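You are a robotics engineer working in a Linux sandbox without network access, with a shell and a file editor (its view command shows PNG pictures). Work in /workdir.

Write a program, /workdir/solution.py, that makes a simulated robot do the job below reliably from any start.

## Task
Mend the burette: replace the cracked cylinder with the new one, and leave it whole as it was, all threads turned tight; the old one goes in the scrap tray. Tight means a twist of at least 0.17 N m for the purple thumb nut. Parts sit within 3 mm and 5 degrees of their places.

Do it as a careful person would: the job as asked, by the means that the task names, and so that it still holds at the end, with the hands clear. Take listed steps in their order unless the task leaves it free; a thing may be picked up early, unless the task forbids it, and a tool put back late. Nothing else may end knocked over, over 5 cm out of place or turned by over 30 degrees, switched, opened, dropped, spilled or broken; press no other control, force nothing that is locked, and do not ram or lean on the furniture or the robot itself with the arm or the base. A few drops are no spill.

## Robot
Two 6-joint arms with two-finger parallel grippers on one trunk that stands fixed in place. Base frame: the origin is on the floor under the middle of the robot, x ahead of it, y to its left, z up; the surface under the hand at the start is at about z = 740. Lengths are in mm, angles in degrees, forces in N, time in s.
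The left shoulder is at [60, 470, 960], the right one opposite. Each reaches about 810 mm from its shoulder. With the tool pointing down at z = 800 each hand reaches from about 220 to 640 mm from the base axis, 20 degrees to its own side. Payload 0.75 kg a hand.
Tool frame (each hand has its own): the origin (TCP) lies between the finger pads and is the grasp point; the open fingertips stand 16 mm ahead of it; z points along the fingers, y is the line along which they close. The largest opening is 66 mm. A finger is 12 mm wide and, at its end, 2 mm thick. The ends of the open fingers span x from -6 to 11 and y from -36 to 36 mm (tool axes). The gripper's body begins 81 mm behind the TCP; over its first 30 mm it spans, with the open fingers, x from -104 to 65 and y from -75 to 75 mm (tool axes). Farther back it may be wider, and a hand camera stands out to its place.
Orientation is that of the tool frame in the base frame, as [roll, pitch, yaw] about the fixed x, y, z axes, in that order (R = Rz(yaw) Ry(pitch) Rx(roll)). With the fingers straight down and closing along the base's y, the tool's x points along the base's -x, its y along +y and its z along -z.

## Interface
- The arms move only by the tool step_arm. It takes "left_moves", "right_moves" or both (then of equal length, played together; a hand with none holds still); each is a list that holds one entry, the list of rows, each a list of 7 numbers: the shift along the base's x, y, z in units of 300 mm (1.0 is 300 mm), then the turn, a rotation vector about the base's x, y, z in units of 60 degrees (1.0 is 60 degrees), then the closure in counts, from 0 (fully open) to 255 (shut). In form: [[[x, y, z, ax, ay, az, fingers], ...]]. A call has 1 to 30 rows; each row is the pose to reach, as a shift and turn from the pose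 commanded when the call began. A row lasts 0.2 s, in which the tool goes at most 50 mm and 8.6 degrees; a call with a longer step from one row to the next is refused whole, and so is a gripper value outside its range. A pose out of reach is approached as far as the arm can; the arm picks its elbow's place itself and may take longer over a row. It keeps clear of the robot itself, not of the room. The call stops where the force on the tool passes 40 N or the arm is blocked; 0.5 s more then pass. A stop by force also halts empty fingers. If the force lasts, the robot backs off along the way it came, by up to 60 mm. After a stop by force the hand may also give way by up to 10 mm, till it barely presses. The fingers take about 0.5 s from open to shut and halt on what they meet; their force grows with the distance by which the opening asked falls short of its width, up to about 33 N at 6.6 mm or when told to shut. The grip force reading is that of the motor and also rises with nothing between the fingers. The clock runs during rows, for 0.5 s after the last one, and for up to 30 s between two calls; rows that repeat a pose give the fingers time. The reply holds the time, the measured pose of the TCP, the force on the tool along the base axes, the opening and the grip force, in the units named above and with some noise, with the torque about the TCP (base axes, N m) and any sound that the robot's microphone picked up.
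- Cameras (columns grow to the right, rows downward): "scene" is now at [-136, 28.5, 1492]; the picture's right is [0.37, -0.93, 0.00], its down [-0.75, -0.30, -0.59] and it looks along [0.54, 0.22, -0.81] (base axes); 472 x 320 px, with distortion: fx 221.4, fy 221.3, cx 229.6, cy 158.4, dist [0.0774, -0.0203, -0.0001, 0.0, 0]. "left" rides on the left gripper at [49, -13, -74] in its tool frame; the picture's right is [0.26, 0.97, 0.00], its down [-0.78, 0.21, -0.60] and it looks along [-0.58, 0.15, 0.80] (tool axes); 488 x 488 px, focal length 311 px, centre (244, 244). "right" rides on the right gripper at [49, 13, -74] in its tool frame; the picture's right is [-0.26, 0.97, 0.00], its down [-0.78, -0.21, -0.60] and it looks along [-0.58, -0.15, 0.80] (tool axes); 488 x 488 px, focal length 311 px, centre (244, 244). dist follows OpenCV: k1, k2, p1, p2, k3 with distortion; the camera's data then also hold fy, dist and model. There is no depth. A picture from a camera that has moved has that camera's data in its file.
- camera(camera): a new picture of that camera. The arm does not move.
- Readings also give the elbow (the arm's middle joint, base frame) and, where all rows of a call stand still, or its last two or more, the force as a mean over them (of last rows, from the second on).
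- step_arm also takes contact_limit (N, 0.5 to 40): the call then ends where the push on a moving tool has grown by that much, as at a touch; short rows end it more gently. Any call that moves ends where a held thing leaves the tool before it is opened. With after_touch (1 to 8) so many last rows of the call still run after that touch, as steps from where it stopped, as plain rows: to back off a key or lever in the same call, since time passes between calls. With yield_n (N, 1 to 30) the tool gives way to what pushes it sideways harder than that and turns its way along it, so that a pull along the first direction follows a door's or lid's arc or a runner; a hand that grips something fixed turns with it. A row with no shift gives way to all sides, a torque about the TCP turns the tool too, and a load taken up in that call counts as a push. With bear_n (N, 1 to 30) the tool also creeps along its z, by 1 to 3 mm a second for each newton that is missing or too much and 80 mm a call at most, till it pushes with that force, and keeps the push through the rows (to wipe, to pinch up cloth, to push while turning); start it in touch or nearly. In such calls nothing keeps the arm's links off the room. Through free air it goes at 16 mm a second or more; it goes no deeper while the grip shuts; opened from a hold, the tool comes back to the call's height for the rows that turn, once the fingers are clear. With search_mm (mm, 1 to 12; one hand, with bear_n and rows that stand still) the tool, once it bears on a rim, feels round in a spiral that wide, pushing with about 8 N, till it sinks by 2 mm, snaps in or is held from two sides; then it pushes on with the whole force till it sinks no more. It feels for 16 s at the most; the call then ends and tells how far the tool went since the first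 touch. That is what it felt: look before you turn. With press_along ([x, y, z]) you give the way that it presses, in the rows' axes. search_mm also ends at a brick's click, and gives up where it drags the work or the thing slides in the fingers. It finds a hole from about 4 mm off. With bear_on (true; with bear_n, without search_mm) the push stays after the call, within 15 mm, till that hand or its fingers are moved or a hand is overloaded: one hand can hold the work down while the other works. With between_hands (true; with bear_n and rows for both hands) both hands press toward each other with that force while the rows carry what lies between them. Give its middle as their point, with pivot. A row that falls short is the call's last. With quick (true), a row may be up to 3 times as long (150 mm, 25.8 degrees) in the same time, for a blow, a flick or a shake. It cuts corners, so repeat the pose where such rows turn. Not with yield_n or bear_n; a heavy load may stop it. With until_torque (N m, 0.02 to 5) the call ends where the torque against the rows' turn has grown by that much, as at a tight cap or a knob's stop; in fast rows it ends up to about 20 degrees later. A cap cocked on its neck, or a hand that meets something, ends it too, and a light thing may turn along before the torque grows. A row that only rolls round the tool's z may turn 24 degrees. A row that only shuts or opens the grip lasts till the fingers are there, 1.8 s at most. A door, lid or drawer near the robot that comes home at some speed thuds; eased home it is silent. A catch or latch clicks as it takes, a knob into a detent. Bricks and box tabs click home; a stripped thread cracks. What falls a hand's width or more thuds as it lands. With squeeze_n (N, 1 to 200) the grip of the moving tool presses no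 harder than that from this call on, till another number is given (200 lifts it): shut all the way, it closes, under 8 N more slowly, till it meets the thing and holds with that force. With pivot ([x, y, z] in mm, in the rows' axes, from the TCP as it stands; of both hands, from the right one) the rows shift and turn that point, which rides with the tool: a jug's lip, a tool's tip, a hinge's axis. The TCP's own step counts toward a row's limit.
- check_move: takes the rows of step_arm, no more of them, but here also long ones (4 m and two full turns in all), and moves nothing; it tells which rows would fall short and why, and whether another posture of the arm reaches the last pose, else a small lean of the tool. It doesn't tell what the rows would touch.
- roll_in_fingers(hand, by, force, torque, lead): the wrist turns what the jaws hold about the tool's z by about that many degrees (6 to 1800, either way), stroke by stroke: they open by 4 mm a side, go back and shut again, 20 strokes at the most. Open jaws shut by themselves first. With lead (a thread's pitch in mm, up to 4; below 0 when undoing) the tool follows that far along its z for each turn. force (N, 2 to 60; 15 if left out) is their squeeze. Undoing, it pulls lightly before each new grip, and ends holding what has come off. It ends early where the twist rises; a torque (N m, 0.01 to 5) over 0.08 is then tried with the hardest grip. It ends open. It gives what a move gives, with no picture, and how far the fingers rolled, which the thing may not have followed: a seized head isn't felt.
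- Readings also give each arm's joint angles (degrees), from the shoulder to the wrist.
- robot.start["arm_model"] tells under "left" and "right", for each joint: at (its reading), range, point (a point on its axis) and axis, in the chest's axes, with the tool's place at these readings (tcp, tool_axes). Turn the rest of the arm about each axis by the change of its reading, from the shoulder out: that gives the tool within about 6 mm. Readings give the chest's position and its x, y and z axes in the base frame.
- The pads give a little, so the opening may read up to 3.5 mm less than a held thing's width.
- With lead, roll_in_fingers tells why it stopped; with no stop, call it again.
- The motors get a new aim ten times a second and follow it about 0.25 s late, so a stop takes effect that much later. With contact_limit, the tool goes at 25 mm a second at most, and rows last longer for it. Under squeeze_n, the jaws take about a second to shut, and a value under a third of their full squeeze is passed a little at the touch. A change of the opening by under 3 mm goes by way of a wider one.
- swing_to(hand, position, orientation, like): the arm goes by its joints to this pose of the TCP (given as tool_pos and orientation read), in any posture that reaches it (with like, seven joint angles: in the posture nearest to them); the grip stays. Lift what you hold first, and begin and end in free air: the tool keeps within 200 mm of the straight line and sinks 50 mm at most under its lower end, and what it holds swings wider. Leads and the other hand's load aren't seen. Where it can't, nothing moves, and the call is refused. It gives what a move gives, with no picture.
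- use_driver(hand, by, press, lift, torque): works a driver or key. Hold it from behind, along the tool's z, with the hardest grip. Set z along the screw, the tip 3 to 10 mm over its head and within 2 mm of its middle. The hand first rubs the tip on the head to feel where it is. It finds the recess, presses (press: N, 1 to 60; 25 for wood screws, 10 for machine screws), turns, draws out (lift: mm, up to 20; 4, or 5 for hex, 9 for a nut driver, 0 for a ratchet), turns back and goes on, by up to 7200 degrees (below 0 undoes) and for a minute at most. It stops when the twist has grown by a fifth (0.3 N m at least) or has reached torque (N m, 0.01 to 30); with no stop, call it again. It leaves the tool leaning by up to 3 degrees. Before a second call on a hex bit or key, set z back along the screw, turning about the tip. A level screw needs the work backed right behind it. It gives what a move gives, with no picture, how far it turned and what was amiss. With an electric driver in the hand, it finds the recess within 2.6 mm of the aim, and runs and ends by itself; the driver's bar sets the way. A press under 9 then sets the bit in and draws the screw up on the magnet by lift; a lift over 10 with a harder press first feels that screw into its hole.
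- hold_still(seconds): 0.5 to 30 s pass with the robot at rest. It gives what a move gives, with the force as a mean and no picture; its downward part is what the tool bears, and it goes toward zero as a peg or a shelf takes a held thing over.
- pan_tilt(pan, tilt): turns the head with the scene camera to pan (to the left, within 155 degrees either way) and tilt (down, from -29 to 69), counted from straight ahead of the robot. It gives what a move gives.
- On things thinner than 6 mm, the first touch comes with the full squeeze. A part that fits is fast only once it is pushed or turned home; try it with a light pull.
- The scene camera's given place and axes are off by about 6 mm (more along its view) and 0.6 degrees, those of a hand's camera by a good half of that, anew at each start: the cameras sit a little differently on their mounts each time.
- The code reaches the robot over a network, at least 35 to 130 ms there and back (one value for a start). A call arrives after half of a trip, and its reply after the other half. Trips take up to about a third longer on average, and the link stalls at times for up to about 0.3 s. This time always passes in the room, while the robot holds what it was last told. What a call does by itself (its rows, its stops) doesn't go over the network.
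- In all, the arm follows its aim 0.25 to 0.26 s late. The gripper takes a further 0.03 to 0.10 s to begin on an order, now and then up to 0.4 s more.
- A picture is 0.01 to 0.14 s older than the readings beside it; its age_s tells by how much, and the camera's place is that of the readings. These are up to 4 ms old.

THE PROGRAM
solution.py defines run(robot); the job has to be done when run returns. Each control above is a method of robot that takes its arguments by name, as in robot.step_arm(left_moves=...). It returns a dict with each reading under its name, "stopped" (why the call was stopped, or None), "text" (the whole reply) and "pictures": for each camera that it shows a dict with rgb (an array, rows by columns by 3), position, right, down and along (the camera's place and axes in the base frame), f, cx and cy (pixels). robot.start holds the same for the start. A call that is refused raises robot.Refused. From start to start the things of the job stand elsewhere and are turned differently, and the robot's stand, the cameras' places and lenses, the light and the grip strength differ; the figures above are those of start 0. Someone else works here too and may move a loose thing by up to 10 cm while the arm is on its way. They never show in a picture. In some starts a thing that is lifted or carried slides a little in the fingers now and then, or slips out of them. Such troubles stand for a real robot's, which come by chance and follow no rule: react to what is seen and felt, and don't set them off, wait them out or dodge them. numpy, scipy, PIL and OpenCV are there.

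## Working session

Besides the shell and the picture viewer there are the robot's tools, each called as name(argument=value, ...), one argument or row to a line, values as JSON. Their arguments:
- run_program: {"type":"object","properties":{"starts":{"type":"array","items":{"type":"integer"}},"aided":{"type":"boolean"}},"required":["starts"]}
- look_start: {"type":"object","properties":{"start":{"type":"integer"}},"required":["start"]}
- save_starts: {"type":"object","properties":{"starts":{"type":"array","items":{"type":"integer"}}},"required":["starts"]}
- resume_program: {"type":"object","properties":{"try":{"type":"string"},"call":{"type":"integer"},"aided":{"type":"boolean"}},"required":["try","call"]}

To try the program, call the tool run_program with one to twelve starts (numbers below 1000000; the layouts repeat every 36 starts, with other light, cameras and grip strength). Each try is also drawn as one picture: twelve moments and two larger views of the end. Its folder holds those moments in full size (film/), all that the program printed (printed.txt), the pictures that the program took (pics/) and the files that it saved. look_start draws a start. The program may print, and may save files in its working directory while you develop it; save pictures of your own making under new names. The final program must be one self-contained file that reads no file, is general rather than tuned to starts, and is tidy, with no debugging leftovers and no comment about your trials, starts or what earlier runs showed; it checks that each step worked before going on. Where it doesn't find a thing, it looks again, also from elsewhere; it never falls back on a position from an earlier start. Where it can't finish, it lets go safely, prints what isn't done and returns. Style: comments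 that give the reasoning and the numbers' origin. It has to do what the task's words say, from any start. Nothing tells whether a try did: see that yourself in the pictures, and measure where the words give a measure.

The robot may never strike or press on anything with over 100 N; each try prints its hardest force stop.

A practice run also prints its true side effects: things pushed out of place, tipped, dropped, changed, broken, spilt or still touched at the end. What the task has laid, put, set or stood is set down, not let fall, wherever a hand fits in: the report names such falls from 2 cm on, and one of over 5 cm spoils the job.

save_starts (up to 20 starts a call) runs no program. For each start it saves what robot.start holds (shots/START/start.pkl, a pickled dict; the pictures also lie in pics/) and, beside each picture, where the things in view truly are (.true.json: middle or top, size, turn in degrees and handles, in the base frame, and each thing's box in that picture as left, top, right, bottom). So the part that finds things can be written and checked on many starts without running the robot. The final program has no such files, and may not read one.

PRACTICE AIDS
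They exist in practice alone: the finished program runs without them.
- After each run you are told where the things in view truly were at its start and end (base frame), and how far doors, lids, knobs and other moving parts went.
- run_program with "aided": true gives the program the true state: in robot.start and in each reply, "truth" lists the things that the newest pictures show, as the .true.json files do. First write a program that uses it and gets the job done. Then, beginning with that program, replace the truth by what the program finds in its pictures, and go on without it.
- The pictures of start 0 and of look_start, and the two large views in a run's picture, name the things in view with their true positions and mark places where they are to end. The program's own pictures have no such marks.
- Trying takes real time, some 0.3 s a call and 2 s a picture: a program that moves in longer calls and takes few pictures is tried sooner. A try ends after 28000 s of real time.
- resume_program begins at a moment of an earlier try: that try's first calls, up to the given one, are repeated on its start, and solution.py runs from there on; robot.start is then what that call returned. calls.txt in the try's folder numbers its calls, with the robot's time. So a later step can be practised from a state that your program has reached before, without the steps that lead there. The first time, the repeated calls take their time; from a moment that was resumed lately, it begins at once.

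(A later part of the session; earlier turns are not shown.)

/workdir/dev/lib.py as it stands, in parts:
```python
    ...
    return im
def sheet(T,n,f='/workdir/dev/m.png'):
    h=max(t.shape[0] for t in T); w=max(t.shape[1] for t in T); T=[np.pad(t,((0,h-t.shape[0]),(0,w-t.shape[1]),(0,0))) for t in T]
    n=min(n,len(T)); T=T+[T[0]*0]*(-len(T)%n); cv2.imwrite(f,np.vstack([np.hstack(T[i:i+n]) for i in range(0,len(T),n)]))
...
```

```bash
cd /workdir/dev/src; cat 50_bench.py
```

```text
# ---------------------------------------------------------------------------------------------
# The bench: what stands where, looking at it, and moving about without touching it
# ---------------------------------------------------------------------------------------------

ROOM = 12.0                        # kept free around a travelling hand, which trails by up to 10 mm
HEADROOM = TABLE + TUBE_HEIGHT     # a travelling hand takes this for the table: a cylinder may be put anywhere
SEATED = 2.2                       # a part that is seen less high than this over its seat is on it; the task allows 3
SPINS = [turn("z", degrees) for degrees in range(0, 360, 15)]


def spread(shift_x, shift_y, shift_z, turn_x=0.01, turn_y=0.01, turn_z=0.01):
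    return np.diag(np.array([shift_x, shift_y, shift_z, turn_x, turn_y, turn_z]) ** 2)


class Part:
    """A thing that can be moved, with the pose in which it was last seen.

    The fingers close on its width at the height `waist`, which lies `depth` ahead of the TCP. It
    comes free `entry` above its seat on the burette.
    """

    def __init__(self, name, shape, seat=None, entry=0, width=0, waist=0, depth=0, is_round=False):
        self.name, self.shape, self.frame, self.seat, self.entry = name, shape, seat, seat, entry
        self.full_width, self.waist, self.depth, self.is_round = width, waist, depth, is_round
        # Let go at this tilt it rights itself: a cylinder balances at 26 degrees, the valve head at 66.
        self.tips = 10 if is_round else 55
        self.corners = corners([solid for solid in shape if solid.colours])
        self.radius, self.middle = norm(self.corners[:, :2], axis=1).max(), shape[0].middle
        self.lost, self.fell = False, False  # it is no longer where it was seen; it has slipped from the fingers

    def is_on_edge(self):
        """Whether it is the valve head, and has come to stand on a long side."""
        return not self.is_round and tilt(self.frame) > 45

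    @property
    def width(self):
        return NUT_SEAT - SEAT if self.is_on_edge() else self.full_width

    def resting(self, rotation):
        """The pose in which the part, turned like that, rests on the origin with its middle over it."""
        x, y, _ = apply(rotation, self.middle)
        return shift(-x, -y, -apply(rotation, self.corners)[:, 2].min()) @ rotation

    def rests(self):
        """The ways in which it can stand or lie, about 15 degrees apart."""
        upright = [np.eye(4)] if self.is_round else [turn("z", degrees) for degrees in range(-90, 90, 15)]
        fallen = [spin @ turn("y", 90) for spin in SPINS]
        if self.is_round:
            fallen.insert(0, DOWN)
        else:  # with one end on the deck or the tray's rim, the valve head slopes by 14 degrees
            fallen += [spin @ turn("x", slope) for spin in upright for slope in (-14, 14)]
        return [self.resting(rotation) for rotation in (upright + fallen if self.fell else upright)]

    def reversed(self):
        """The pose that it would have end for end."""
        place = pose(np.r_[apply(self.frame, self.middle)[:2], apply(self.frame, self.corners)[:, 2].min()])
        return place @ self.resting(pose(rotation=self.frame[:3, :3]) @ DOWN)

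    def alike(self, frame, is_goal=True):
        """The poses that are as good as this one. A part that is to be left to tip over may point any way."""
        if is_goal and is_tipping(frame):
            middle = pose(apply(frame, self.middle))
            return [middle @ yaw @ inv(middle) @ frame @ spin for yaw in SPINS for spin in SPINS[::12]]
        return [frame @ spin for spin in SPINS] if self.is_round else [frame]

    def grip(self, lean=0, yaw=0):
        """The tool's pose in the part's frame; it leans about the line along which the fingers close."""
        return shift(z=self.waist) @ turn("z", yaw) @ turn("y", -lean) @ DOWN @ shift(z=-self.depth)

    def grips(self, lean, frame):
        """The grips with this lean, each with how far it is off the usual spot: a fall may leave no room there."""
        if self.is_round:
            offsets = np.arange(0, self.waist, 18) if tilt(frame) > 45 else [0]
            return [(off, shift(z=-off) @ self.grip(lean)) for off in offsets]
        if self.is_on_edge():  # it is pinched across its thickness, beside the valve's lever
            offsets, upright = (-22, 22, -36, 36), pose(self.middle) @ turn("y", 90 * np.sign(frame[2, 0]))
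        else:
            offsets, upright = (0, -18, 18, -36, 36) if self.fell else [0], np.eye(4)
        return [(abs(off), shift(y=off) @ upright @ self.grip(lean, yaw)) for off in offsets for yaw in (-90, 90)]

    def is_seated(self):
        return self.fitted(self.frame) and (self.frame - self.seat)[2, 3] < SEATED

    def fitted(self, frame):
        """Whether, in that pose, the part is on the piston or the studs."""
        if self.seat is None or tilt(frame) > 20:
            return False
        return norm((frame - self.seat)[:2, 3]) < 4 and -THREAD - 3 < (frame - self.seat)[2, 3] < self.entry


class Bench:
    def __init__(self, robot):
        self.readings = dict(robot.start)
        self.arms = [Arm(robot, self.readings, side) for side in ("left", "right")]
        self.arm, self.ready = None, set()    # the one arm that is over the table; those that know their errors
        self.held, self.in_hand = None, None  # the part in its fingers, and that part's pose in the tool frame
        self.misses = 0                       # looks in a row that did not make out the burette
        self.parts, self.fixtures = [], [PLATFORM]

    def bodies(self, *without):
        if self.held:
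            self.held.frame = self.arm.tool @ self.in_hand
        known = (part for part in self.parts if part.frame is not None and not (part.lost and part.fell))
        return [*self.fixtures, *((part.shape, part.frame) for part in known if part not in without)]

    # -- the scene camera

    def overview(self, pan):
        """A picture of the table from the head; the tilt puts the middle of the arms' reach in its middle."""
        self.arms[0].call("pan_tilt", pan=pan, tilt=52)
        view = View(self.arms[0].call("camera", camera="scene")["pictures"]["scene"])  #D
        view.number = _S["n"]  #D
        return view  #D
        return View(self.arms[0].call("camera", camera="scene")["pictures"]["scene"])

    def survey(self):
        """Find the burette, which from now on defines the coordinates, and what stands around it."""
        for arm in self.arms:
            arm.move(arm.home, speed=40)
        for pan in (5, -15, 25):
            view = self.overview(pan)
            view.expect(self.fixtures)
            for frame in view.search(WHOLE_SHAPE, [turn("z", degrees) for degrees in range(-90, 90, 10)],
                                     grid(range(280, 650, 6), range(-400, 400, 6), [TABLE]))[:3]:
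                six, _, share, _ = view.fit([(WHOLE_SHAPE, frame)], frame, spread(5, 5, 0.01, turn_z=6), reach=4)
                note("burette", to_six(frame @ from_six(six)), share, _)  #D
                if share > 0.6:
                    self.furnish(view, frame @ from_six(six))
                    return
        raise Trouble("the burette is not in sight")

    def furnish(self, view, burette):
        self.burette = burette
        self.fixtures = [(BASE_SHAPE, burette), PLATFORM, *self.leaflet(view)]
        self.nuts = [Part(f"{side} thumb nut", NUT_SHAPE, burette @ shift(0, y, NUT_SEAT + THREAD),
                          STUD_TOP - NUT_SEAT - THREAD, width=24, waist=9.5, depth=10.5, is_round=True)
                     for side, y in (("right", -STUD_Y), ("left", STUD_Y))]
        self.head = Part("valve head", HEAD_SHAPE, burette @ shift(z=SEAT), STUD_TOP - SEAT,
                         width=36, waist=9, depth=11)
        self.old, self.new = (Part(name, shape, burette @ shift(z=DECK), PISTON_TOP - DECK,
                                   width=30, waist=48, depth=8, is_round=True)
                              for name, shape in (("cracked cylinder", CRACKED_SHAPE), ("new cylinder", TUBE_SHAPE)))
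        self.tray = Part("scrap tray", TRAY_SHAPE)
        self.new.frame = None
        for nut in self.nuts:
            nut.frame = nut.seat @ shift(z=-THREAD)
        self.parts = [*self.nuts, self.head, self.old, self.new, self.tray]
        for part in (self.tray, self.new):
            part.frame = next(iter(self.candidates(view, part)), None)
            part.lost = part.frame is None or part is self.new  # from so far, glass is only a guess
            note(part.name, part.frame is not None and to_six(part.frame))  #D
        # A map of the table, 5 mm to the pixel.
        places = grid(range(150, 800, 5), range(-500, 600, 5), [TABLE])
        bare = likeness(view.sample(view.colour, view.project(places)), BARE) > 0.1
        bare = cv2.medianBlur(bare.reshape(130, -1).astype(np.uint8), 3)
        self.margins = 5 * cv2.distanceTransform(bare, cv2.DIST_L2, 5)

    def margin(self, points):
        """How far the bare table went on around these points when the job began."""
        return View.sample(self.margins, (points[:, 1::-1] - (-500, 150)) / 5)

    def leaflet(self, view):
        """The leaflet behind the burette, if there is one: its foot is a long line between table and white paper."""
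        guesses = grid(range(60, 330, 5), range(-150, 151, 20), range(-36, 37, 2))
        x, y, angle = guesses.T[:, :, None]
        cos, sin = np.cos(np.radians(angle)), np.sin(np.radians(angle))
        green = np.minimum(1.5 * likeness(view.colour, BARE), 1).astype(np.float32)
        paper = likeness(view.colour, WHITE[1]).astype(np.float32)

        def beside(image, behind, along=np.linspace(-205, 205, 24)):
            offsets = np.stack([x + behind * cos - along * sin, y + behind * sin + along * cos, 0 * x * along], -1)
            return view.sample(image, view.project(self.burette[:3, 3] + offsets))

        score = ((beside(green, -9) * (beside(paper, 9) - beside(green, 9))).mean(1)
                 - 0.15 * beside(paper, 15, np.array([-225, 225])).mean(1))
        x, y, angle = guesses[score.argmax()]
        note("leaflet", x, y, angle, score.max())  #D
        return [(LEAFLET_SHAPE, pose(self.burette[:3, 3] + (x, y, 0)) @ turn("z", angle))] if score.max() > 0.25 else []

    # -- the hand camera

    def nearest(self, point):
        return min(self.arms, key=lambda arm: norm(point - arm.shoulder) - 10 * (arm is self.arm))

    def use(self, arm):
        """Let this arm take over the table. The first time, it learns its errors by looking at the burette."""
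        if self.arm is not arm:
            self.withdraw()
            self.arm = arm
        if arm in self.ready:
            return
        looks, calibrated = 0, False
        for away, yaw in ((290, 0), (220, 60), (220, -60), (260, 20), (240, -40), (240, 45), (300, -15),
                          (200, 30), (200, -30)):
            self.travel(self.vantage(apply(self.burette, (0, 0, 50)), away, yaw))
            calibrated = calibrated or arm.calibrate_camera()
            looks = looks + 1 if self.look().anchored else 0
            if looks == 3:
                self.ready.add(arm)
                return
            if not looks:  # the looks disagree, and the first may be the wrong one
                arm.forget_errors()
        raise Trouble(f"the {arm.side} hand's camera does not make out the burette")

    def withdraw(self):
        if self.arm:
            self.travel(self.arm.home)
            self.arm = None

    def vantage(self, point, away, yaw, lean=0):
        """A pose with the point that far from the camera, and in sight beyond the fingertips or beside their load."""
        camera = self.arm.mount[:3, 3]
        target = camera + away * unit(((10, 55 * self.arm.mirror, 60) if self.held else (-20, 0, 60)) - camera)
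        tool = self.arm.facing(point) @ turn("z", yaw) @ turn("y", -lean) @ DOWN @ pose(-target)
        return self.above(self.arm.within_reach(tool, target))

    def look(self):
        """A picture from the working hand, whose place is then corrected by where the burette's base shows.

        A seated head helps an arm that is still far off to the right fit, but sits too loosely for fine work.
        """
        view = self.arm.look()
        head = self.head
        helps = self.arm not in self.ready and head is not self.held and not head.lost and head.is_seated()
        base, *others = self.bodies(head) if helps else self.bodies()
        view.anchored = self.arm.locate(view, [base, (head.shape, head.seat)] if helps else [base], others)
        self.misses = 0 if view.anchored else self.misses + 1
        return view

    def measure(self, view, part, guesses, doubt=6, expected=True):
        """Fit the part to the picture from poses of which one may be good to `doubt` mm. Tells whether it is there."""
        fits = []
        for frame in guesses:
            middle = pose(apply(frame, part.middle))
            reach = np.clip(2.5 * doubt * view.focal / norm((middle - view.camera)[:3, 3]), 10, 45)
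            # The height takes up the arm's error. What fell may be cocked.
            cocking = 5 if part.fell and frame[2, 2] > 0.7 and (part is self.head or frame[2, 3] > TABLE + 20) else 0.01
            turning = 0.01 if part.is_round and abs(frame[2, 2]) > 0.7 else doubt
            play = spread(doubt, doubt, 2, cocking, cocking, turning)
            six, _, share, count = view.fit([(part.shape, frame)], middle, play, self.bodies(part), reach)
            note("measure", part.name, "pic", view.number, six, "share %.2f" % share, count, to_six(inv(self.burette) @ middle @ from_six(six) @ inv(middle) @ frame), truth(part.name))  #D
            # Where the part is not expected it takes more: a sliver of outline could be anything's. Of a long
            # outline less will do: from close by, a dark part's shadow blots out a whole side, and more on edge.
            least = 0.35 if expected and part.is_on_edge() else (0.6 if expected else 0.7) - 0.15 * (count > 100)
            enough = 16 if expected else np.clip(0.5 * len(view.outline([(part.shape, frame)])[0]), 16, 40)
            if share > least and count >= enough and abs(six[2]) < 6:
                # Against a guess speak the points that were missed, and having to lift the part off what it
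                # rests on; a later one must be better by a tenth.
                worth = count * share ** 3 * (0.9 if fits else 1) - six[2] ** 2
                fits.append((worth, middle @ from_six(six) @ inv(middle) @ frame))
        if fits:
            part.frame, part.lost = max(fits, key=lambda fit: fit[0])[1], False
        return bool(fits)

    def candidates(self, view, part):
        """Poses in which the part may be showing: on the table, and after a fall also in the tray or on the burette."""
        supports = [grid(range(220, 750, 4), range(-450, 550, 4), [TABLE])]
        if part.fell:
            tops = [(self.tray.frame, 40, 36, TRAY_FLOOR), (self.burette, 54, 62, DECK - 1),
                    (self.head.frame, 16, 56, NUT_SEAT - SEAT)]
            supports += [apply(frame, grid(range(-x, x + 1, 4), range(-y, y + 1, 4), [z]))
                         for frame, x, y, z in tops if frame is not part.frame]
        view.expect(self.bodies(part))
        return [frame for spots in supports for frame in view.search(part.shape, part.rests(), spots)]

    def in_tray(self, points):
        return (abs(apply(inv(self.tray.frame), points)) < (52, 47, 40)).all(-1)

    def spot(self, view, part):
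        """Look for the part where it was, or on its seat if it fell, then all over the picture."""
        if part.frame is None:
            guesses = []
        elif not (part.lost and part.fell):
            guesses = [part.frame]
        else:
            guesses = [shift(z=z) @ part.seat for z in np.linspace(0, part.entry, 4)]
        if self.measure(view, part, guesses):
            return True
        before = part.frame
        if not self.measure(view, part, self.candidates(view, part), expected=False):
            return False
        if part is self.head and part.frame[:3, 1] @ before[:3, 1] < 0:
            part.frame = part.frame @ turn("z", 180)  # it looks the same either way round: take the smaller turn
        if part is self.new and tilt(part.frame) > 45:
            # Its ends look alike, but it topples away from where its foot lands, and then rolls without turning.
            way = before[:3, 2] if tilt(before) > 45 else apply(part.frame, part.middle) - before[:3, 3]
            if part.frame[:3, 2] @ np.r_[unit(way[:2]), 1] < 0:
                part.frame = part.reversed()
        return True

    def find(self, part):
        """Look for the part from several sides, first around its last place, then around the burette."""
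        middles = [self.burette[:3, 3] + (x, y, 0) for x, y in ((0, -170), (0, 170), (-120, 0), (100, 0))]
        if part.frame is not None:
            middles.insert(0, np.r_[part.frame[:2, 3], TABLE])
        for middle, yaw in itertools.product(middles, (0, 60, -60)):
            if not self.held:
                near_enough = self.arm and self.arm.overreach(pose(middle) @ DOWN) < 150
                self.use(self.arm if near_enough else self.nearest(middle))
            self.travel(self.vantage(middle, 310, yaw))
            if not self.held and self.arm.asked_gap < OPEN:  # half shut, the fingers hide more
                self.arm.grip(OPEN)
            if self.spot(self.look(), part):
                return
        raise Trouble(f"the {part.name} is nowhere to be seen")

    # -- moving about

    def clearance(self, tool):
        """How much room the working hand and its load have in that pose."""
        points = self.arm.surface(self.arm.gap)
        if self.held:
            points = np.vstack([points, apply(self.in_hand, surface(self.held.shape[0]))])
        points = apply(tool, points)
        return min(distance(points, self.bodies(self.held)).min(), points[:, 2].min() - HEADROOM)

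    def above(self, tool):
        """The lowest pose straight over this one with room to travel."""
        for rise in range(0, 200, 4):
            if self.clearance(self.arm.within_reach(shift(z=rise) @ tool)) > ROOM + 1:
                return shift(z=rise) @ tool
        raise Trouble("there is no room for the hand")

    def travel(self, goal):
        """Go straight up, across by the joints as low as there is room, and straight down."""
        arm, start = self.arm, self.arm.tool
        for level in np.arange(min(start[2, 3], goal[2, 3]), TABLE + 400, 12):
            up, over = (shift(z=max(0, level - end[2, 3])) @ end for end in (start, goal))
            first, last = arm.solve(up), arm.solve(over)
            across = np.linspace(first, last, int(norm((over - up)[:3, 3]) / 12 + abs(last - first)[3:].max() / 12) + 2)
            if all(self.clearance(arm.true_pose(joints, arm.errors)) > ROOM for joints in across):
                arm.follow([*arm.line(start, up), last, *arm.line(over, goal)])
                return
        raise Trouble("there is no free way for the hand")
```

```bash
cd /workdir/dev/src; sed -n 1,300p 60_job.py
```

```text
# ---------------------------------------------------------------------------------------------
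# The job
# ---------------------------------------------------------------------------------------------

SLIP_ON = 16.0   # the fingers open this much wider than a part
SQUEEZE = 5.0    # and ask for this much less: about 20 N, firm but no danger to glass
STROKE = 160.0   # the wrist rolls this far either way, 15 degrees short of its stops
TIGHT = 0.17     # N m, from the task
# Up to 0.15 N m of the twist that is read is friction in the wrist and on the valve head, and the
# fingers slip from about 0.47 N m on.
FULL_TWIST = TIGHT + 0.275


class Job(Bench):

    # -- choosing grips and places

    def strain(self, arm, part, frame, grip):
        """How awkward it is to hold the part in that pose with that grip; infinite where it won't do."""
        tool = frame @ grip
        slant = 180 - tilt(tool)
        if slant > 50:
            return np.inf
        spare = -max(arm.overreach(tool), arm.overreach(shift(z=part.entry * part.fitted(frame) + 4) @ tool))
        if spare < -8:
            return np.inf
        _, shoulder, _, twist, wrist, roll = arm.solve(tool)
        if shoulder > 68 or abs(twist) > 100 or not 15 < wrist < 121 or abs(roll) > 155:
            return np.inf
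        points = apply(tool, arm.surface(part.width + SLIP_ON))
        rooms = distance(points, self.bodies(part))
        room, height = rooms.min(), points[:, 2].min() - min(frame[2, 3], TABLE)
        if room < 0.5 or height < -part.width / 3:  # to spare the table, the grip may end up to that much higher
            return np.inf
        # A leaning gripper's body comes low, and goes on for 40 mm beyond these points: keep it off unknown things.
        low = points[(points[:, 2] < HEADROOM - ROOM) & (norm(points - tool[:3, 3], axis=1) > 75) & (rooms > 60)]
        cluttered = len(low) and self.margin(low).min() < 40
        return ((slant / 17) ** 2 + abs(roll) / 150 + 12 / room + (max(0, 20 - spare) / 8) ** 2
                + max(0, 2 - height) ** 2 + max(0, shoulder - 64) + 30 * cluttered)

    def easiest(self, arm, part, frames, grip):
        """The least strain over these poses of the part, and the pose that has it."""
        strains = [self.strain(arm, part, frame, grip) for frame in frames]
        return min(strains), frames[np.argmin(strains)]

    def carry_plan(self, part, source, target):
        """The best way to take the part from source to target in one grip: cost, arm, grip, pose at the source."""
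        best = np.inf, None, None, None
        tilts = np.array([0, 0] if part.is_on_edge() else [tilt(source), tilt(target)])  # a lean can make up for these
        for lean, arm in itertools.product(sorted(range(-174, 181, 6), key=abs), self.arms):
            slants = abs(abs(lean) - tilts)
            for off, grip in part.grips(lean, source):
                cost = 3 * (arm is not self.arm) + 2 * (lean < 0) + off * (1 if part.fitted(target) else 0.2)
                if slants.max() < 45 and cost + ((slants / 17) ** 2).sum() < best[0]:
                    strain, frame = self.easiest(arm, part, part.alike(source, False), grip)
                    if cost + strain < best[0]:
                        cost += strain + self.easiest(arm, part, part.alike(target), grip)[0]
                        best = min(best, (cost, arm, grip, frame), key=lambda plan: plan[0])
        return best

    def free_places(self, part, arms):
        """A few places on the bare table for the part, best first: roomy, near the burette and in these arms' reach."""
        places = grid(range(150, 800, 15), range(-495, 600, 15), [TABLE])
        places = places[self.margin(places) > 25]
        room = np.minimum(self.margin(places) + 10, distance(places + (0, 0, 10), self.bodies(part))) - part.radius
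        far = np.max([norm((places - arm.shoulder)[:, :2], axis=1) for arm in arms], axis=0)
        offsets = places - self.burette[:3, 3]
        costs = norm(offsets, axis=1) + np.maximum(offsets[:, 0], 0)
        costs += 3 * np.maximum(far - 550, 0) + np.maximum(60 - room, 0) ** 2 / 5
        if not part.is_round:  # it is gripped across, which takes room on the platform's side too
            costs += 6 * np.maximum(190 - distance(places, [PLATFORM]), 0)
        best = []
        for place in places[np.argsort(costs)]:
            if len(best) < 4 and all(norm(place - other) > 40 for other in best):
                best.append(place)
        return [pose(place, self.burette[:3, :3]) for place in best]

    def route(self, part, target):
        """The next carry toward the target (None for any free place): arm, grip, and poses at the source and the end.

        A toppled part is first righted by quarter turns, which it finishes by its own weight. Where
        no single grip does well at both ends, the part is set down on the way.
        """
        lie, arm = 90 * round(tilt(part.frame) / 90), self.nearest(part.frame[:3, 3])
        targets = [target]
        if lie or target is None:
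            rest = part.resting(turn("y", max(lie - 90 + part.tips, 0)))
            targets = [place @ rest for place in self.free_places(part, [arm])[:2]]
        plans = [(*self.carry_plan(part, part.frame, target), target) for target in targets]
        if min(plan[0] for plan in plans) > (35 if lie else 14):
            places = self.free_places(part, [arm, self.nearest(targets[0][:3, 3])])
            for place, yaw in itertools.product(places, SPINS[::3] if lie else SPINS[:1]):
                place = place @ part.resting(yaw @ turn("y", lie))
                onward = self.carry_plan(part, place, targets[0])[0] + 5
                if onward < min(plan[0] for plan in plans) and (lie or norm((place - part.frame)[:3, 3]) > 30):
                    cost, *plan = self.carry_plan(part, part.frame, place)
                    plans.append((cost + onward, *plan, place))
        cost, *plan = min(plans, key=lambda plan: plan[0])
        note("route", part.name, [(round(p[0], 1), p[1] and p[1].side, p[1] and round(180 - tilt(p[2])), p[4][:2, 3]) for p in plans])  #D
        if cost == np.inf:
            if lie == 90:
                self.roll_free(part)
            part.lost = True
            raise Trouble(f"no grip on the {part.name} is free and in reach")
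        return plan

    def place_for_held(self, target=None):
        """The target, if the part can be put there as it is held; else a free place, upright if it may be."""
        part, arm = self.held, self.arm
        places = [place @ part.resting(turn("y", degrees)) for degrees, place
                  in itertools.product((0, part.tips, 100, 170), self.free_places(part, [arm]))]
        for place in places if target is None else (target, *places):
            if self.easiest(arm, part, part.alike(place), inv(self.in_hand))[0] < np.inf:
                return place
        raise Trouble(f"the {part.name} can't be set down as it is held")

    # -- taking and putting

    def check_hold(self):
        """Make sure that the part is still between the fingers, and see how it sits there: it may slide."""
        part, arm = self.held, self.arm
        view, pads, best = self.look(), shift(z=part.depth), 0.45
        for in_hand in [self.in_hand @ shift(z=-slid) for slid in (0, 5, 10, 15)]:
            six, _, share, _ = view.fit([(part.shape, arm.tool @ in_hand)], arm.tool @ pads,
                                        spread(2, 0.4, 2, 0.6, 4, 0.6), self.bodies(part), 18)
            note("inhand", part.name, "pic", view.number, six, "share %.2f" % share, _, "at", to_six(inv(self.burette) @ arm.tool @ pads @ from_six(six) @ inv(pads) @ in_hand), truth(part.name))  #D
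            if share > best:
                best, self.in_hand = share, pads @ from_six(six) @ inv(pads) @ in_hand
            if best > 0.65:
                break
        else:  # not clearly seen: give the fingers time to close on nothing
            arm.grip(part.width - SQUEEZE)
        if arm.gap < part.width - 3.5:
            raise Trouble(f"the {part.name} is not between the fingers")
        return view

    def confirm(self, part):
        """Look at the part that the hand is about to take: someone may have moved it."""
        view = self.look()
        in_sight = view.sees(view.project(apply(part.frame, part.corners))).mean()
        outline = view.outline([(part.shape, part.frame)], self.bodies(part))[0]
        if in_sight < 0.5 or view.sees(view.project(outline)).sum() < 24:
            return  # a leaning hand has it in sight only from lower down
        # Only from close by does it show which way up a fallen nut lies, or on which side the valve head.
        either_way = part.is_on_edge() or (part.fell and part in self.nuts)
        guesses = [part.frame, part.reversed()] if either_way else [part.frame]
        if not (part.fitted(part.frame) and view.anchored or self.measure(view, part, guesses)):
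            part.lost = not self.spot(view, part)
            raise Trouble(f"the {part.name} is not where it was")
        if tilt(inv(guesses[0]) @ part.frame) > 30:
            raise Trouble(f"the {part.name} does not lie as it seemed to")

    def close_on(self, part, grip):
        """Come down around the part in three steps, with a look after each, and grip it."""
        arm = self.arm
        arm.grip(part.width + SLIP_ON)
        self.travel(self.above(shift(z=30) @ part.frame @ grip))
        self.confirm(part)
        top = apply(part.frame, part.corners)[:, 2].max() - apply(part.frame, (0, 0, part.waist))[2]
        arm.move(shift(z=top + FINGERTIP) @ part.frame @ grip)
        dip = min(part.frame[2, 3], TABLE) - apply(part.frame @ grip, arm.surface(arm.gap))[:, 2].min()
        for _ in range(2):
            self.confirm(part)
            arm.settle(shift(z=max(0, dip - 1)) @ part.frame @ grip, 1)
        # The closing fingers bring the part to their middle.
        in_hand = pose((inv(arm.tool) @ part.frame @ grip)[:3, 3] * (1, 0, 1)) @ inv(grip)
        arm.grip(part.width - SQUEEZE)
        if abs(arm.gap - part.width) > 3:
            raise Trouble(f"the fingers closed to {arm.gap} mm on the {part.name}")
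        self.held, self.in_hand = part, in_hand

    def roll_free(self, part):
        """Roll a lying part toward more room, else toward the arm: the shut fingertips sweep 3 mm under its top."""
        middle = apply(part.frame, part.middle)
        self.use(self.nearest(middle))
        arm = self.arm
        ways = np.outer((1, -1), unit(np.cross(part.frame[:3, 2], (0, 0, 1)))) * (part.radius + 2)
        rooms = np.minimum(distance(middle + ways, self.bodies(part)), 45)
        way = ways[np.argmax(rooms - norm(middle + ways - arm.shoulder, axis=1) / 20)]
        hands = (turn("z", bearing(side)) @ DOWN for side in ways)
        hand = min(hands, key=lambda hand: abs(arm.solve(pose(middle) @ hand)[5]))

        def sweep(side):
            tips = pose(apply(part.frame, part.middle) + side * way + (0, 0, part.radius - 3))
            return arm.within_reach(tips @ hand @ shift(z=-FINGERTIP), (0, 0, FINGERTIP))

        if all(distance(apply(sweep(side), arm.surface(0)), self.bodies(part)).min() > 0 for side in (-1, 1)):
            self.travel(self.above(sweep(0)))
            self.confirm(part)
            arm.grip(0)
            arm.settle(shift(z=10) @ sweep(-1), 1.5)
            arm.settle(sweep(-1), 1)
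            arm.move(sweep(1), speed=3, free=False)

    def lift_off(self):
        """Lift the held part off the piston or the studs. If it is seen to stay on, it is put back for a new grip."""
        part, arm = self.held, self.arm
        seat = pose(part.seat[:3, 3], (arm.tool @ self.in_hand)[:3, :3])
        with contextlib.suppress(Trouble):  # the look tells more than the stop
            arm.move(shift(z=part.entry + 9 + (seat - arm.tool @ self.in_hand)[2, 3]) @ arm.tool, speed=5, free=False)
        self.check_hold()
        if part.fitted(arm.tool @ self.in_hand):
            self.lower(seat, 0)
            self.let_go()
            part.frame = seat
            raise Trouble(f"the {part.name} did not come off with the hand")

    def let_go(self):
        part, arm = self.held, self.arm
        part.frame, self.held = arm.tool @ self.in_hand, None
        arm.release(part.full_width + SLIP_ON)
        arm.move(self.above(shift(z=35) @ arm.tool), speed=12)

    def lower(self, place, height, speed=3):
        """Lead the held part to that height over a place, where it may touch. Gives the height that it has then."""
        self.arm.move(shift(z=height) @ place @ inv(self.in_hand), speed, free=False)
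        self.check_hold()
        return (self.arm.tool @ self.in_hand - place)[2, 3]

    def insert(self, seat):
        """Slide the held part down the piston or the studs. The play is under 1 mm: retries aim that far aside."""
        part, arm = self.held, self.arm
        ahead = unit(arm.tool[:3, 0] * (1, 1, 0))  # first along the line of sight, where the camera judges worst
        for along, across in ((0, 0), (0.7, 0), (-0.7, 0), (0, 0.7), (0, -0.7), (1.5, 0), (-1.5, 0)):
            place = pose(along * ahead + across * np.cross((0, 0, 1), ahead)) @ seat
            for _ in range(2):
                arm.settle(shift(z=part.entry + 3) @ place @ inv(self.in_hand))
                self.check_hold()
            arm.settle(shift(z=part.entry + 3) @ place @ inv(self.in_hand))
            if self.lower(place, part.entry - 6) < part.entry - 2.5 and self.lower(place, -2.5) < SEATED:
                return
            arm.move(shift(z=part.entry + 8) @ place @ inv(self.in_hand), speed=5, free=False)
        raise Trouble(f"the {part.name} does not go down to its seat")

    def check_place(self, view, place):
        """See that nothing has been moved onto the place for the held part, nor the tray from under it."""
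        into_tray = self.in_tray(place[:3, 3])
        before = self.tray.frame
        for other in self.parts:
            is_loose = other is not self.held and not other.fitted(other.frame)
            if is_loose and norm((other.frame - place)[:2, 3]) < 160 + other.radius:
                if not self.spot(view, other) and into_tray and other is self.tray:
                    self.find(other)
        if into_tray and norm((self.tray.frame - before)[:2, 3]) > 20:
            raise Trouble("the scrap tray is not where it was")
        if not into_tray and distance(place[:3, 3] + (0, 0, 10), self.bodies(self.held)) < self.held.radius + 8:
            raise Trouble(f"the place for the {self.held.name} is no longer free")

    def put(self, place):
        """Set the held part down at the place, let go, and see where it then is."""
        part, arm = self.held, self.arm
        strain, place = self.easiest(arm, part, part.alike(place), inv(self.in_hand))
        note("put", part.name, strain, place[:3, 3])  #D
        if strain == np.inf:
            raise Trouble(f"the {part.name} can't be set down as it is held")
        over = self.above(shift(z=part.entry * part.fitted(place) + 8) @ place @ inv(self.in_hand))
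        self.travel(over)
        view = self.check_hold()
        if part.fitted(place):
            self.insert(place)
        else:
            self.check_place(view, place)
            if self.in_tray(place[:3, 3]):
                place = pose(apply(self.tray.frame, (0, 0, TRAY_FLOOR)), place[:3, :3])
            if norm((arm.tool - over)[:2, 3]) > 20:
                self.travel(over)
            arm.settle(shift(z=8) @ place @ inv(self.in_hand), 2)
            self.check_hold()
            self.lower(place, -3.5, speed=4)
        self.let_go()
        part.fell = tilt(place) > 5
        part.lost = is_tipping(place) or not self.measure(self.look(), part, [place], 2 if part.fitted(place) else 4)

    def bring(self, part, where):
        """One move toward having the part on its "seat", in the "tray" or "aside". Tells whether it was there."""
        if part.lost:
            self.find(part)
        if not self.held and {"seat": part.is_seated(), "aside": part.frame[2, 3] < TABLE + 20,
                              "tray": self.in_tray(apply(part.frame, part.middle)) and not part.fell}[where]:
            return True
        target = {"seat": part.seat, "tray": self.tray.frame @ shift(z=TRAY_FLOOR), "aside": None}[where]
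        if part in self.nuts and where == "aside" and not self.held and part.fitted(part.frame):
            self.undo(part)
        if self.held:
            place = self.place_for_held(target)
        else:
            arm, grip, part.frame, place = self.route(part, target)
            planned_blind = arm not in self.ready
            self.use(arm)
            if planned_blind:  # now that the arm knows its errors, another grip may be better
                return False
            self.close_on(part, grip)
            if part.fitted(part.frame):
                self.lift_off()
        self.put(place)
        return False

    def scrap(self):
        return self.bring(self.old, "tray")
```

```bash
cd /workdir/dev/src; sed -n 301,560p 60_job.py
```

```text
    # -- the scale

    def face_scale(self):
        """Turn the new cylinder so that its scale reads from the front; if that unseats it, seat it again."""
        return self.bring(self.new, "seat") and self.turn_scale()

    def turn_scale(self):
        """Look at the scale, and turn it by one stroke. Tells whether it was at the front already."""
        self.use(self.nearest(self.new.seat[:3, 3]))  # the farther arm may reach it only leaning
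        arm, tube = self.arm, self.new
        front, middle = bearing(-self.burette[:, 0]), apply(tube.seat, tube.middle)
        self.travel(self.vantage(middle, 140, wrap(front - bearing(arm.shoulder - middle)), lean=20))
        view = self.look()
        if not self.measure(view, tube, [tube.seat], 2):
            tube.lost = tube.fell = True
            raise Trouble("the new cylinder is not seen on its seat")
        foot = pose(tube.frame[:3, 3])
        facing, upright = view.find_scale(foot, self.bodies(tube))
        _, inverted = view.find_scale(foot @ tube.resting(DOWN), self.bodies(tube))
        note("scale", "pic", view.number, facing, upright, inverted, front, truth("new cyl"))  #D
        if inverted > max(upright + 0.15, 0.4):  # the ticks alone agree by up to 0.36 either way up
            tube.frame, tube.fell = tube.reversed(), True
            raise Trouble("the new cylinder is upside down")
        # The studs leave the fingers 55 degrees to either side. A scale out of sight is at least that far round.
        angle = np.clip(wrap(front - facing), -110, 110) if upright > 0.33 else 110
        if abs(angle) < 3:
            return True
        # A light grip with the very tips: farther down, the fingers would not pass the studs.
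        level = shift(z=TUBE_HEIGHT - 10 + FINGERTIP) @ tube.seat
        starts = (level @ turn("z", yaw - angle / 2) @ DOWN for yaw in (-90, 90))
        start = min(starts, key=lambda tool: abs(arm.solve(tool)[5] - arm.mirror * angle / 2))
        arm.grip(tube.width + 8)
        self.travel(self.above(start))
        arm.settle(shift(z=14) @ start, 1)
        self.look()
        arm.settle(start, 1)
        arm.stroke(arm.joints[5] - arm.mirror * angle, tube.width - 2.5, 0)
        self.state("scale turn")  #D
        arm.release(tube.width + 8)
        arm.move(self.above(arm.tool), speed=10)
        return False

    # -- the nuts

    def nut_height(self, nut):
        """Look how many mm, and so turns, the nut on its stud stands over the valve head."""
        view = self.look()
        frame = pose(np.r_[nut.seat[:2, 3], nut.frame[2, 3]])
        six, _, share, _ = view.fit([(nut.shape, frame)], frame, spread(0.3, 0.3, 5, 1, 1), self.bodies(nut), 20)
        note("nut", "pic", view.number, six, "share %.2f" % share, _, "height", frame[2, 3] + six[2] - nut.seat[2, 3] + THREAD, truth("nut"))  #D
        if share < 0.5:
            raise Trouble(f"the {nut.name} is not seen on its stud")
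        nut.frame = frame @ shift(z=six[2])
        return nut.frame[2, 3] - nut.seat[2, 3] + THREAD

    def around(self, nut):
        """The tool's pose with the fingers around the nut and the wrist's axis along the stud."""
        tool = self.arm.facing(nut.frame[:3, 3]) @ nut.grip() @ shift(z=1.5)
        return shift(z=max(0, 4.5 - self.tip_room(self.arm.within_reach(tool)))) @ tool

    @staticmethod
    def tip_room(tool):
        """How far the fingertips, 20 mm from the wrist's axis, pass over the valve head when it rolls in this pose."""
        return tool[2, 3] - FINGERTIP - 20 * norm(tool[:2, 2]) - TABLE - NUT_SEAT

    def reach_for(self, nut):
        """Bring the open fingers of the nearer arm around the nut. Gives the nut's height."""
        self.use(self.nearest(nut.seat[:3, 3]))
        self.arm.grip(nut.width + SLIP_ON)
        self.travel(self.above(shift(z=25) @ self.around(nut)))
        self.nut_height(nut)
        self.arm.settle(self.around(nut), 1)
        return self.nut_height(nut)

    def regrip(self, nut, roll):
        """Let the nut go and roll the wrist back; off the middle or too low, the fingers would catch on the way."""
        arm, goal = self.arm, self.around(nut)

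        def as_rolled(tool):
            return tool @ turn("z", bearing((inv(tool) @ arm.tool)[:, 0]))

        if self.off_middle(nut) > 3 or self.tip_room(arm.tool) < 4:
            arm.release(nut.width + SLIP_ON)
            arm.settle(as_rolled(shift(z=max(0, 7 - self.tip_room(arm.within_reach(goal)))) @ goal), 1.6)
        arm.wind_back(roll, nut.width + 12, goal)
        arm.settle(as_rolled(goal), 1.8)

    def off_middle(self, nut):
        return norm(apply(inv(self.arm.tool) @ nut.frame, nut.middle)[:2])

    def undo(self, nut):
        """Turn the nut anticlockwise till it follows a light pull. Ends holding it."""
        height = reckoned = self.reach_for(nut)
        arm = self.arm
        for _ in range(14):
            self.regrip(nut, STROKE * arm.mirror)
            # Only a tight nut needs the hardest grip.
            arm.stroke(-STROKE * arm.mirror, nut.width - (7 if height < 1 else 4), 0)
            self.state("undo")  #D
            height, reckoned = self.nut_height(nut), reckoned + 2 * STROKE / 360
            if (height > THREAD - 0.3 or (reckoned > THREAD and height > THREAD - 1.2)) and self.comes_free(nut):
                self.lift_off()
                return
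        raise Trouble(f"the {nut.name} does not come off")

    def comes_free(self, nut):
        """Pull with about 10 N. Tells whether the nut is seen to follow: the hand also rises when the fingers slide."""
        arm, start, stood = self.arm, self.arm.tool, nut.frame
        arm.send([(arm.straining(7), nut.width - SQUEEZE)] * 4)
        note("pull", "rise", (arm.tool - start)[2, 3], "F", self.readings[arm.side + "_wrist_force"], truth("nut"))  #D
        if (arm.tool - start)[2, 3] < 1.5:
            return False
        self.held, self.in_hand = nut, shift(z=(start - stood @ nut.grip())[2, 3]) @ inv(nut.grip())
        self.check_hold()
        if (arm.tool @ self.in_hand - stood)[2, 3] < 1:
            self.held, nut.frame = None, stood
        return self.held is nut

    def tighten(self, nut):
        """Run the nut down in whole strokes, then in small steps till the twist is well over what is asked."""
        height = self.reach_for(nut)
        arm, reckoned, twists = self.arm, min(height, THREAD), []
        for _ in range(18):
            self.regrip(nut, -STROKE * arm.mirror)
            # Fingers that slip on a tight nut walk off it, so a whole stroke must end before it is home.
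            if height > 2 or min(height, reckoned) > 1.15:
                push = 2 if height > THREAD - 2 else 0  # it helps the thread catch
                arm.stroke(STROKE * arm.mirror, nut.width - 3, -push)
                reckoned -= 2 * STROKE / 360
                self.state("run")  #D
            else:
                twists.append(self.pull_tight(nut))
                # A weak grip slips before the full twist; a little less, three times over, does as well.
                if twists[-1] > FULL_TWIST or sum(twist > FULL_TWIST - 0.1 for twist in twists) >= 3:
                    break
            height = self.nut_height(nut)
        else:
            raise Trouble(f"the {nut.name} does not come tight")
        arm.release(nut.width + SLIP_ON)
        arm.move(self.above(shift(z=25) @ arm.tool), speed=12)
        if self.nut_height(nut) > 1.5:
            raise Trouble(f"the {nut.name} has jammed above the valve head")
        return True

    def pull_tight(self, nut):
        """One stroke in small steps with the hardest grip. Gives the greatest twist that was read.

        Once the nut is home the twist grows by 0.011 N m a degree, so then the steps are smaller still.
        """
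        arm, twists = self.arm, [TIGHT]
        arm.grip(0)
        while arm.joints[5] * arm.mirror < STROKE - 10 and twists[-1] < FULL_TWIST:
            step = 18 if twists[-1] < TIGHT else 7
            if arm.send([(arm.backward(arm.aim) + (0, 0, 0, 0, 0, step * arm.mirror), 0)]):
                break
            self.state("tighten")  #D
            twists.append(self.readings[arm.side + "_ft_torque"][2])
            if self.off_middle(nut) > 3.5:
                break
        return max(twists)

    def state(self, tag):  #D
        arm = self.arm  #D
        note(tag, "tool", apply(inv(self.burette), arm.tool[:3, 3]), "tilt", arm.tool[:2, 2] * 57.3, "q6", arm.joints[5], "gap", arm.gap, *(self.readings[arm.side + k] for k in ("_grasp_force", "_wrist_force", "_ft_torque")))  #D

    def fasten(self, nut):
        return self.bring(nut, "seat") and self.tighten(nut)

    # -- the whole

    def recover(self):
        """After a step that failed: get the hand clear, keeping hold of a part that it still has."""
        part, arm = self.held, self.arm
        if not arm:
            return
        with contextlib.suppress(Trouble):
            if not part and arm.gap > arm.asked_gap + 2:
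                arm.release(min(arm.gap + SLIP_ON, OPEN))
            arm.move(self.above(arm.tool), speed=10, free=False)
        if part and arm.gap < part.width - 3:
            part.frame, part.lost, part.fell, self.held = arm.tool @ self.in_hand, True, True, None
        if self.misses >= 2:
            self.ready.discard(arm)

    def insist(self, step, *arguments):
        """Repeat a step till it tells that it is done; give up when the same trouble keeps coming back."""
        troubles = []
        for _ in range(20):
            try:
                if step(*arguments):
                    return
            except Trouble as trouble:
                note("TROUBLE", trouble)  #D
                self.recover()
                troubles.append(str(trouble))
                if troubles.count(troubles[-1]) > 3:
                    raise
                print(f"Trying again: {trouble}.")
        raise Trouble("many tries have not helped")

    def take_stock(self):
        if not self.parts:
            self.survey()
        self.use(self.nearest(self.nuts[0].seat[:3, 3]))
        for part in self.parts:
            if part.lost:
                self.find(part)
        return True

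    def leave(self):
        """Set down what is still held, and take the hand away."""
        if self.held:
            self.put(self.place_for_held())
        self.withdraw()
        return True

    def steps(self):
        """The job: for what each step is to bring about, the step and its arguments."""
        return {**{f"take off the {part.name}": (self.bring, part, "aside") for part in (*self.nuts, self.head)},
                "set the cracked cylinder down in the scrap tray": (self.scrap,),
                "fit the new cylinder": (self.bring, self.new, "seat"),
                "turn its scale to the front": (self.face_scale,),
                "put the valve head back": (self.bring, self.head, "seat"),
                **{f"put the {nut.name} back and tighten it": (self.fasten, nut) for nut in reversed(self.nuts)}}

    def can_do_without(self, step):
        """Whether the rest of the job makes sense though this step has failed."""
        if self.held:
            return False
        if step == self.scrap:
            return self.old.fell and (self.old.lost or not self.old.fitted(self.old.frame))
        return step == self.fasten or (step == self.face_scale and self.new.is_seated() and not self.new.lost)

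    def mend(self):
        left = ["mend the burette"]
        try:
            self.insist(self.take_stock)
            left = list(self.steps())
            for purpose, (step, *arguments) in self.steps().items():
                try:
                    self.insist(step, *arguments)
                    left.remove(purpose)
                except Trouble as trouble:
                    if not self.can_do_without(step):
                        raise
                    print(f"Going on with the rest: {trouble}.")
        except Trouble as trouble:
            print(f"Giving up: {trouble}.")
        try:
            self.insist(self.leave)
        except Trouble as trouble:
            left.append(f"take the hand away ({trouble})")
        print(f"Not done: {'; '.join(left)}." if left else "The burette is mended.")


def run(robot):
    Job(robot).mend()
```

```bash
cd /workdir; cat dev/show.py dev/zoom.py dev/mk.sh dev/mkd.sh dev/final.sh dev/ev.sh dev/lg.sh; cat dev/ed.py; cat /tmp/a.py; ls runs/055_start7021/pics | grep png | tail -22 | tr '\n' ' '; echo; ls runs/055_start7031/pics | grep png | tail -45 | tr '\n' ' '; cat runs/055_start7031/printed.txt
```

```text
# show.py run cols scale n n n ...
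import sys; exec(open('/workdir/dev/lib.py').read())
r,cols,sc,*ns=sys.argv[1:]; S=load(r); T=[]
for n in ns:
    view,v=getview(r,int(n),S); T.append(render(view,v and v['drawn'],float(sc)))
sheet(T,int(cols))
# zoom.py run cols scale half x,y,z n n n : crops about a world point
import sys; exec(open('/workdir/dev/lib.py').read())
r,cols,sc,h,*ns=sys.argv[1:]; S=load(r); T=[]; sc=float(sc); h=int(h)
for n in ns:
    if ',' in n: p=np.array([float(x) for x in n.split(',')]); continue
    over=n.endswith('o'); view,v=getview(r,int(n.strip('o')),S); u=view.project(p) if len(p)==3 else p
    im=render(view,v and v['drawn'] if over else None,sc); T.append(cv2.getRectSubPix(im,(int(2*h*sc),)*2,tuple(np.round(u*sc)+.5)))
sheet(T,int(cols))
#!/bin/sh
cd /workdir; { cat dev/src/*.py; [ -n "$1" ] && echo "REPLAY = ('$1', $2)"; cat dev/hook.py; } > solution.py
#!/bin/sh
# mkd.sh seed chance-expr [run call]
cd /workdir; dev/mk.sh $3 $4; { echo "SEED = $1"; echo "CHANCE = lambda name, seat: $2"; cat dev/drop.py; } >> solution.py
#!/bin/sh
cd /workdir; cat dev/src/*.py | grep -v '#D$' | python3 -c "
import sys,re
s=sys.stdin.read()
s=re.sub(r'\n{3,}(?=    )','\n\n',s); s=re.sub(r'\n+(?=# -{20,}\n# [A-Z])','\n\n\n',s)
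print(s,end='')" > solution.py
#!/bin/bash
# ev.sh run [pattern]
cd /workdir; for d in $(ls -dv runs/$1*); do echo "== ${d#runs/} $(tail -1 $d/dbg.txt)"; grep "${2:-REPLY\|TROUBLE\|CRASH}" $d/dbg.txt | sed -E 's/np.float64//g; s/array//g; s/  +/ /g; s/\(the readings.*//; s/\.0\b//g' | cut -c1-${3:-170} | uniq -f2; done
#!/bin/bash
# lg.sh run from to [exclude]
awk -v a=$2 -v b=$3 '$1>=a && $1<=b' /workdir/runs/$1/dbg.txt | grep -v "${4:-locate}" | sed -E 's/np.float64//g; s/array//g; s/  +/ /g; s/\[ /[/g; s/ \]/]/g; s/\(the readings.*//; s/\.0\b//g; s/ sd \[.*//; s/(follow.* err \[[^]]*\]) \[[^]]*\]/\1/; s/(\.[0-9])[0-9]( |\])/\1\2/g' | cut -c1-${5:-190}
def sub(f,*pairs):
    import glob
    f=glob.glob(f'/workdir/dev/src/{f}*')[0]; s=open(f).read()
    for a,b in zip(pairs[::2],pairs[1::2]):
        if isinstance(a,tuple):
            i=s.index(a[0]); j=s.index(a[1],i+1) if a[1] else len(s); s=s[:i]+b+s[j:]
        else:
            assert s.count(a)==1,(s.count(a),a); s=s.replace(a,b)
    open(f,'w').write(s)
import sys
exec(open('/workdir/dev/lib.py').read())
S=load(sys.argv[1]); T=[]
for n in map(int,sys.argv[2:]):
    view,v=getview('',n,S)
    d=v['drawn']; print(len(d),[(len(p),int(o.sum())) for p,o in d])
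    k=1
    sc=2.5; im=cv2.resize(view.rgb[...,::-1],None,fx=sc,fy=sc,interpolation=cv2.INTER_CUBIC)
    for u,ok in zip(*d[k]): cv2.circle(im,tuple(int(x) for x in (u+.5)*sc),2,(0,255,255) if ok else (0,0,255),-1)
    c=np.clip(d[k][0].mean(0),150,340)*sc; T.append(cv2.getRectSubPix(im,(600,800),tuple(c)))
sheet(T,3)
242_left.png 253_left.png 260_left.png 269_left.png 279_left.png 289_left.png 299_left.png 311_left.png 314_left.png 316_left.png 320_left.png 324_left.png 327_left.png 332_left.png 336_left.png 338_left.png 340_left.png 345_left.png 347_left.png 350_left.png 352_left.png 359_left.png 
309_left.png 311_left.png 314_left.png 316_left.png 319_left.png 321_left.png 325_left.png 327_left.png 329_left.png 332_left.png 334_left.png 336_left.png 339_left.png 341_left.png 343_left.png 346_left.png 348_left.png 350_left.png 353_left.png 355_left.png 357_left.png 360_left.png 362_left.png 365_left.png 367_left.png 369_left.png 371_left.png 374_left.png 377_left.png 381_left.png 383_left.png 385_left.png 388_left.png 390_left.png 392_left.png 395_left.png 398_left.png 402_left.png 404_left.png 406_left.png 409_left.png 411_left.png 413_left.png 415_left.png 419_left.png Trying again: the left arm was stopped: stopped in row 11 (left hand): the held thing left the tool; the commanded pose is now the measured one.
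Trying again: the valve head is not where it was.
Trying again: the valve head is nowhere to be seen.
Trying again: the valve head is nowhere to be seen.
Trying again: the valve head is not where it was.
Trying again: the valve head is not where it was.
Giving up: the valve head is not where it was.
Not done: put the valve head back; put the left thumb nut back and tighten it; put the right thumb nut back and tighten it.
```

```bash
cd /workdir; cat > dev/mp.py <<'E'
# mp.py run cols size n n n : plain montage of pics
import sys,glob,cv2,numpy as np
r,cols,sz,*ns=sys.argv[1:]; cols=int(cols); sz=int(sz); T=[]
for n in ns:
    f=glob.glob(f'/workdir/runs/{r}/pics/{int(n):03d}_*.png')[0]
    im=cv2.resize(cv2.imread(f),(sz,sz),interpolation=cv2.INTER_AREA if sz<488 else cv2.INTER_CUBIC); cv2.putText(im,n,(5,20),0,0.7,(0,255,255),2); T.append(im)
while len(T)%cols: T.append(T[0]*0)
cv2.imwrite('/workdir/dev/m.png',np.vstack([np.hstack(T[i:i+cols]) for i in range(0,len(T),cols)]))
E
python3 dev/mp.py 055_start7021 4 400 311 314 316 320 324 327 332 336 338 340 345 347 350 352 359; cat dev/hook.py
```

```text
# ---- dev hooks
import pickle, time as _time, glob as _glob, os as _os
np.set_printoptions(precision=2, suppress=True, linewidth=250)
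_S = dict(log=[], views=[], t=0, n=0, truth=[], echo=False, pics=[], known={})
def note(*a):
    a = [round(float(x), 2) if isinstance(x, (float, np.floating)) else x for x in a]
    if _S['echo']: print(len(_S['log']), *a); return
    if _S.get('mute'): return
    with open('dbg.txt', 'a') as f: print(len(_S['log']), '%.0fs' % _S['t'], *a, file=f)
def keep_view(arm, view):
    view.number = _S['n']
    _S['views'].append(dict(n=_S['n'], call=len(_S['log']), side=arm.side, gap=arm.gap, mount=arm.mount, joints=arm.joints, guess=view.camera, view=view, truth=_S['truth']))
    for old in _S['views'][:-12]: _freeze(old)
def _freeze(old):
    if old['view'] is not None:
        old.update({k: getattr(old['view'], k, None) for k in ('camera', 'drawn', 'located')}); old['view'] = None
def truth(name):
    return [(t['centre'], t['yaw'], t['tilt']) for t in _S['truth'] if name.replace('left ','').replace('right ','') in t['name'] and 'centre' in t]
class ReplayEnd(BaseException): pass
class Logged:
    def __init__(s, robot, replay=None):
        s.r = robot; s.old = None
        s.Refused = robot.Refused if robot else type('Refused', (Exception,), {})
        if replay:
            s.old = pickle.load(open(f'/workdir/runs/{replay[0]}/log.pkl', 'rb')); s.upto = replay[1]; s.start = s.old['start']
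        else: s.start = robot.start
        _S['start'] = s.start
    def __getattr__(s, n):
        def g(**k):
            i = len(_S['log'])
            if s.old and i < s.upto:
                if i >= len(s.old['log']): raise ReplayEnd('end of log')
                n0, k0, o = s.old['log'][i]
                if n0 != n or set(k0) != set(k): raise ReplayEnd(f'replay diverged at {i}: {n0} {n}')
                o = {**o, 'pictures': {c: {**p, 'rgb': cv2.imdecode(s.old['pics'][_S['n'] + j], 1)} for j, (c, p) in enumerate(o['pictures'].items())}}
            else:
                if s.r is None: raise ReplayEnd('end')
                o = getattr(s.r, n)(**k)
            _S['t'] = o.get('time', _S['t']); _S['truth'] = o.get('truth', []); _S['n'] += len(o.get('pictures', {}))
            if s.r: _S['pics'] += [cv2.imencode('.png', np.asarray(p['rgb']), [cv2.IMWRITE_PNG_COMPRESSION, 1])[1] for p in o.get('pictures', {}).values()]
            _S['log'].append((n, k, {**o, 'text': '', 'pictures': {c: {**p, 'rgb': None} for c, p in o.get('pictures', {}).items()}}))
            odd = {a: b for a, b in o.items() if a not in s.start and 'joints allow' not in a and a not in ('taken', 'truth', 'stops so far') and 'mean force' not in a}
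            if odd or o['stopped']: note('REPLY', n, o['stopped'], odd)
            return o
        return g
_run = run
def run(robot):
    t = _time.time()
    try: _run(Logged(robot, globals().get('REPLAY')))
    except Exception:
        import traceback; note('CRASH', traceback.format_exc()); print('CRASH', traceback.format_exc().splitlines()[-1])
    finally:
        note('real', _time.time() - t, 'cpu', _time.process_time(), 'pics', _S['n'])
        for old in _S['views']: _freeze(old)
        pickle.dump(_S, open('log.pkl', 'wb'))
```

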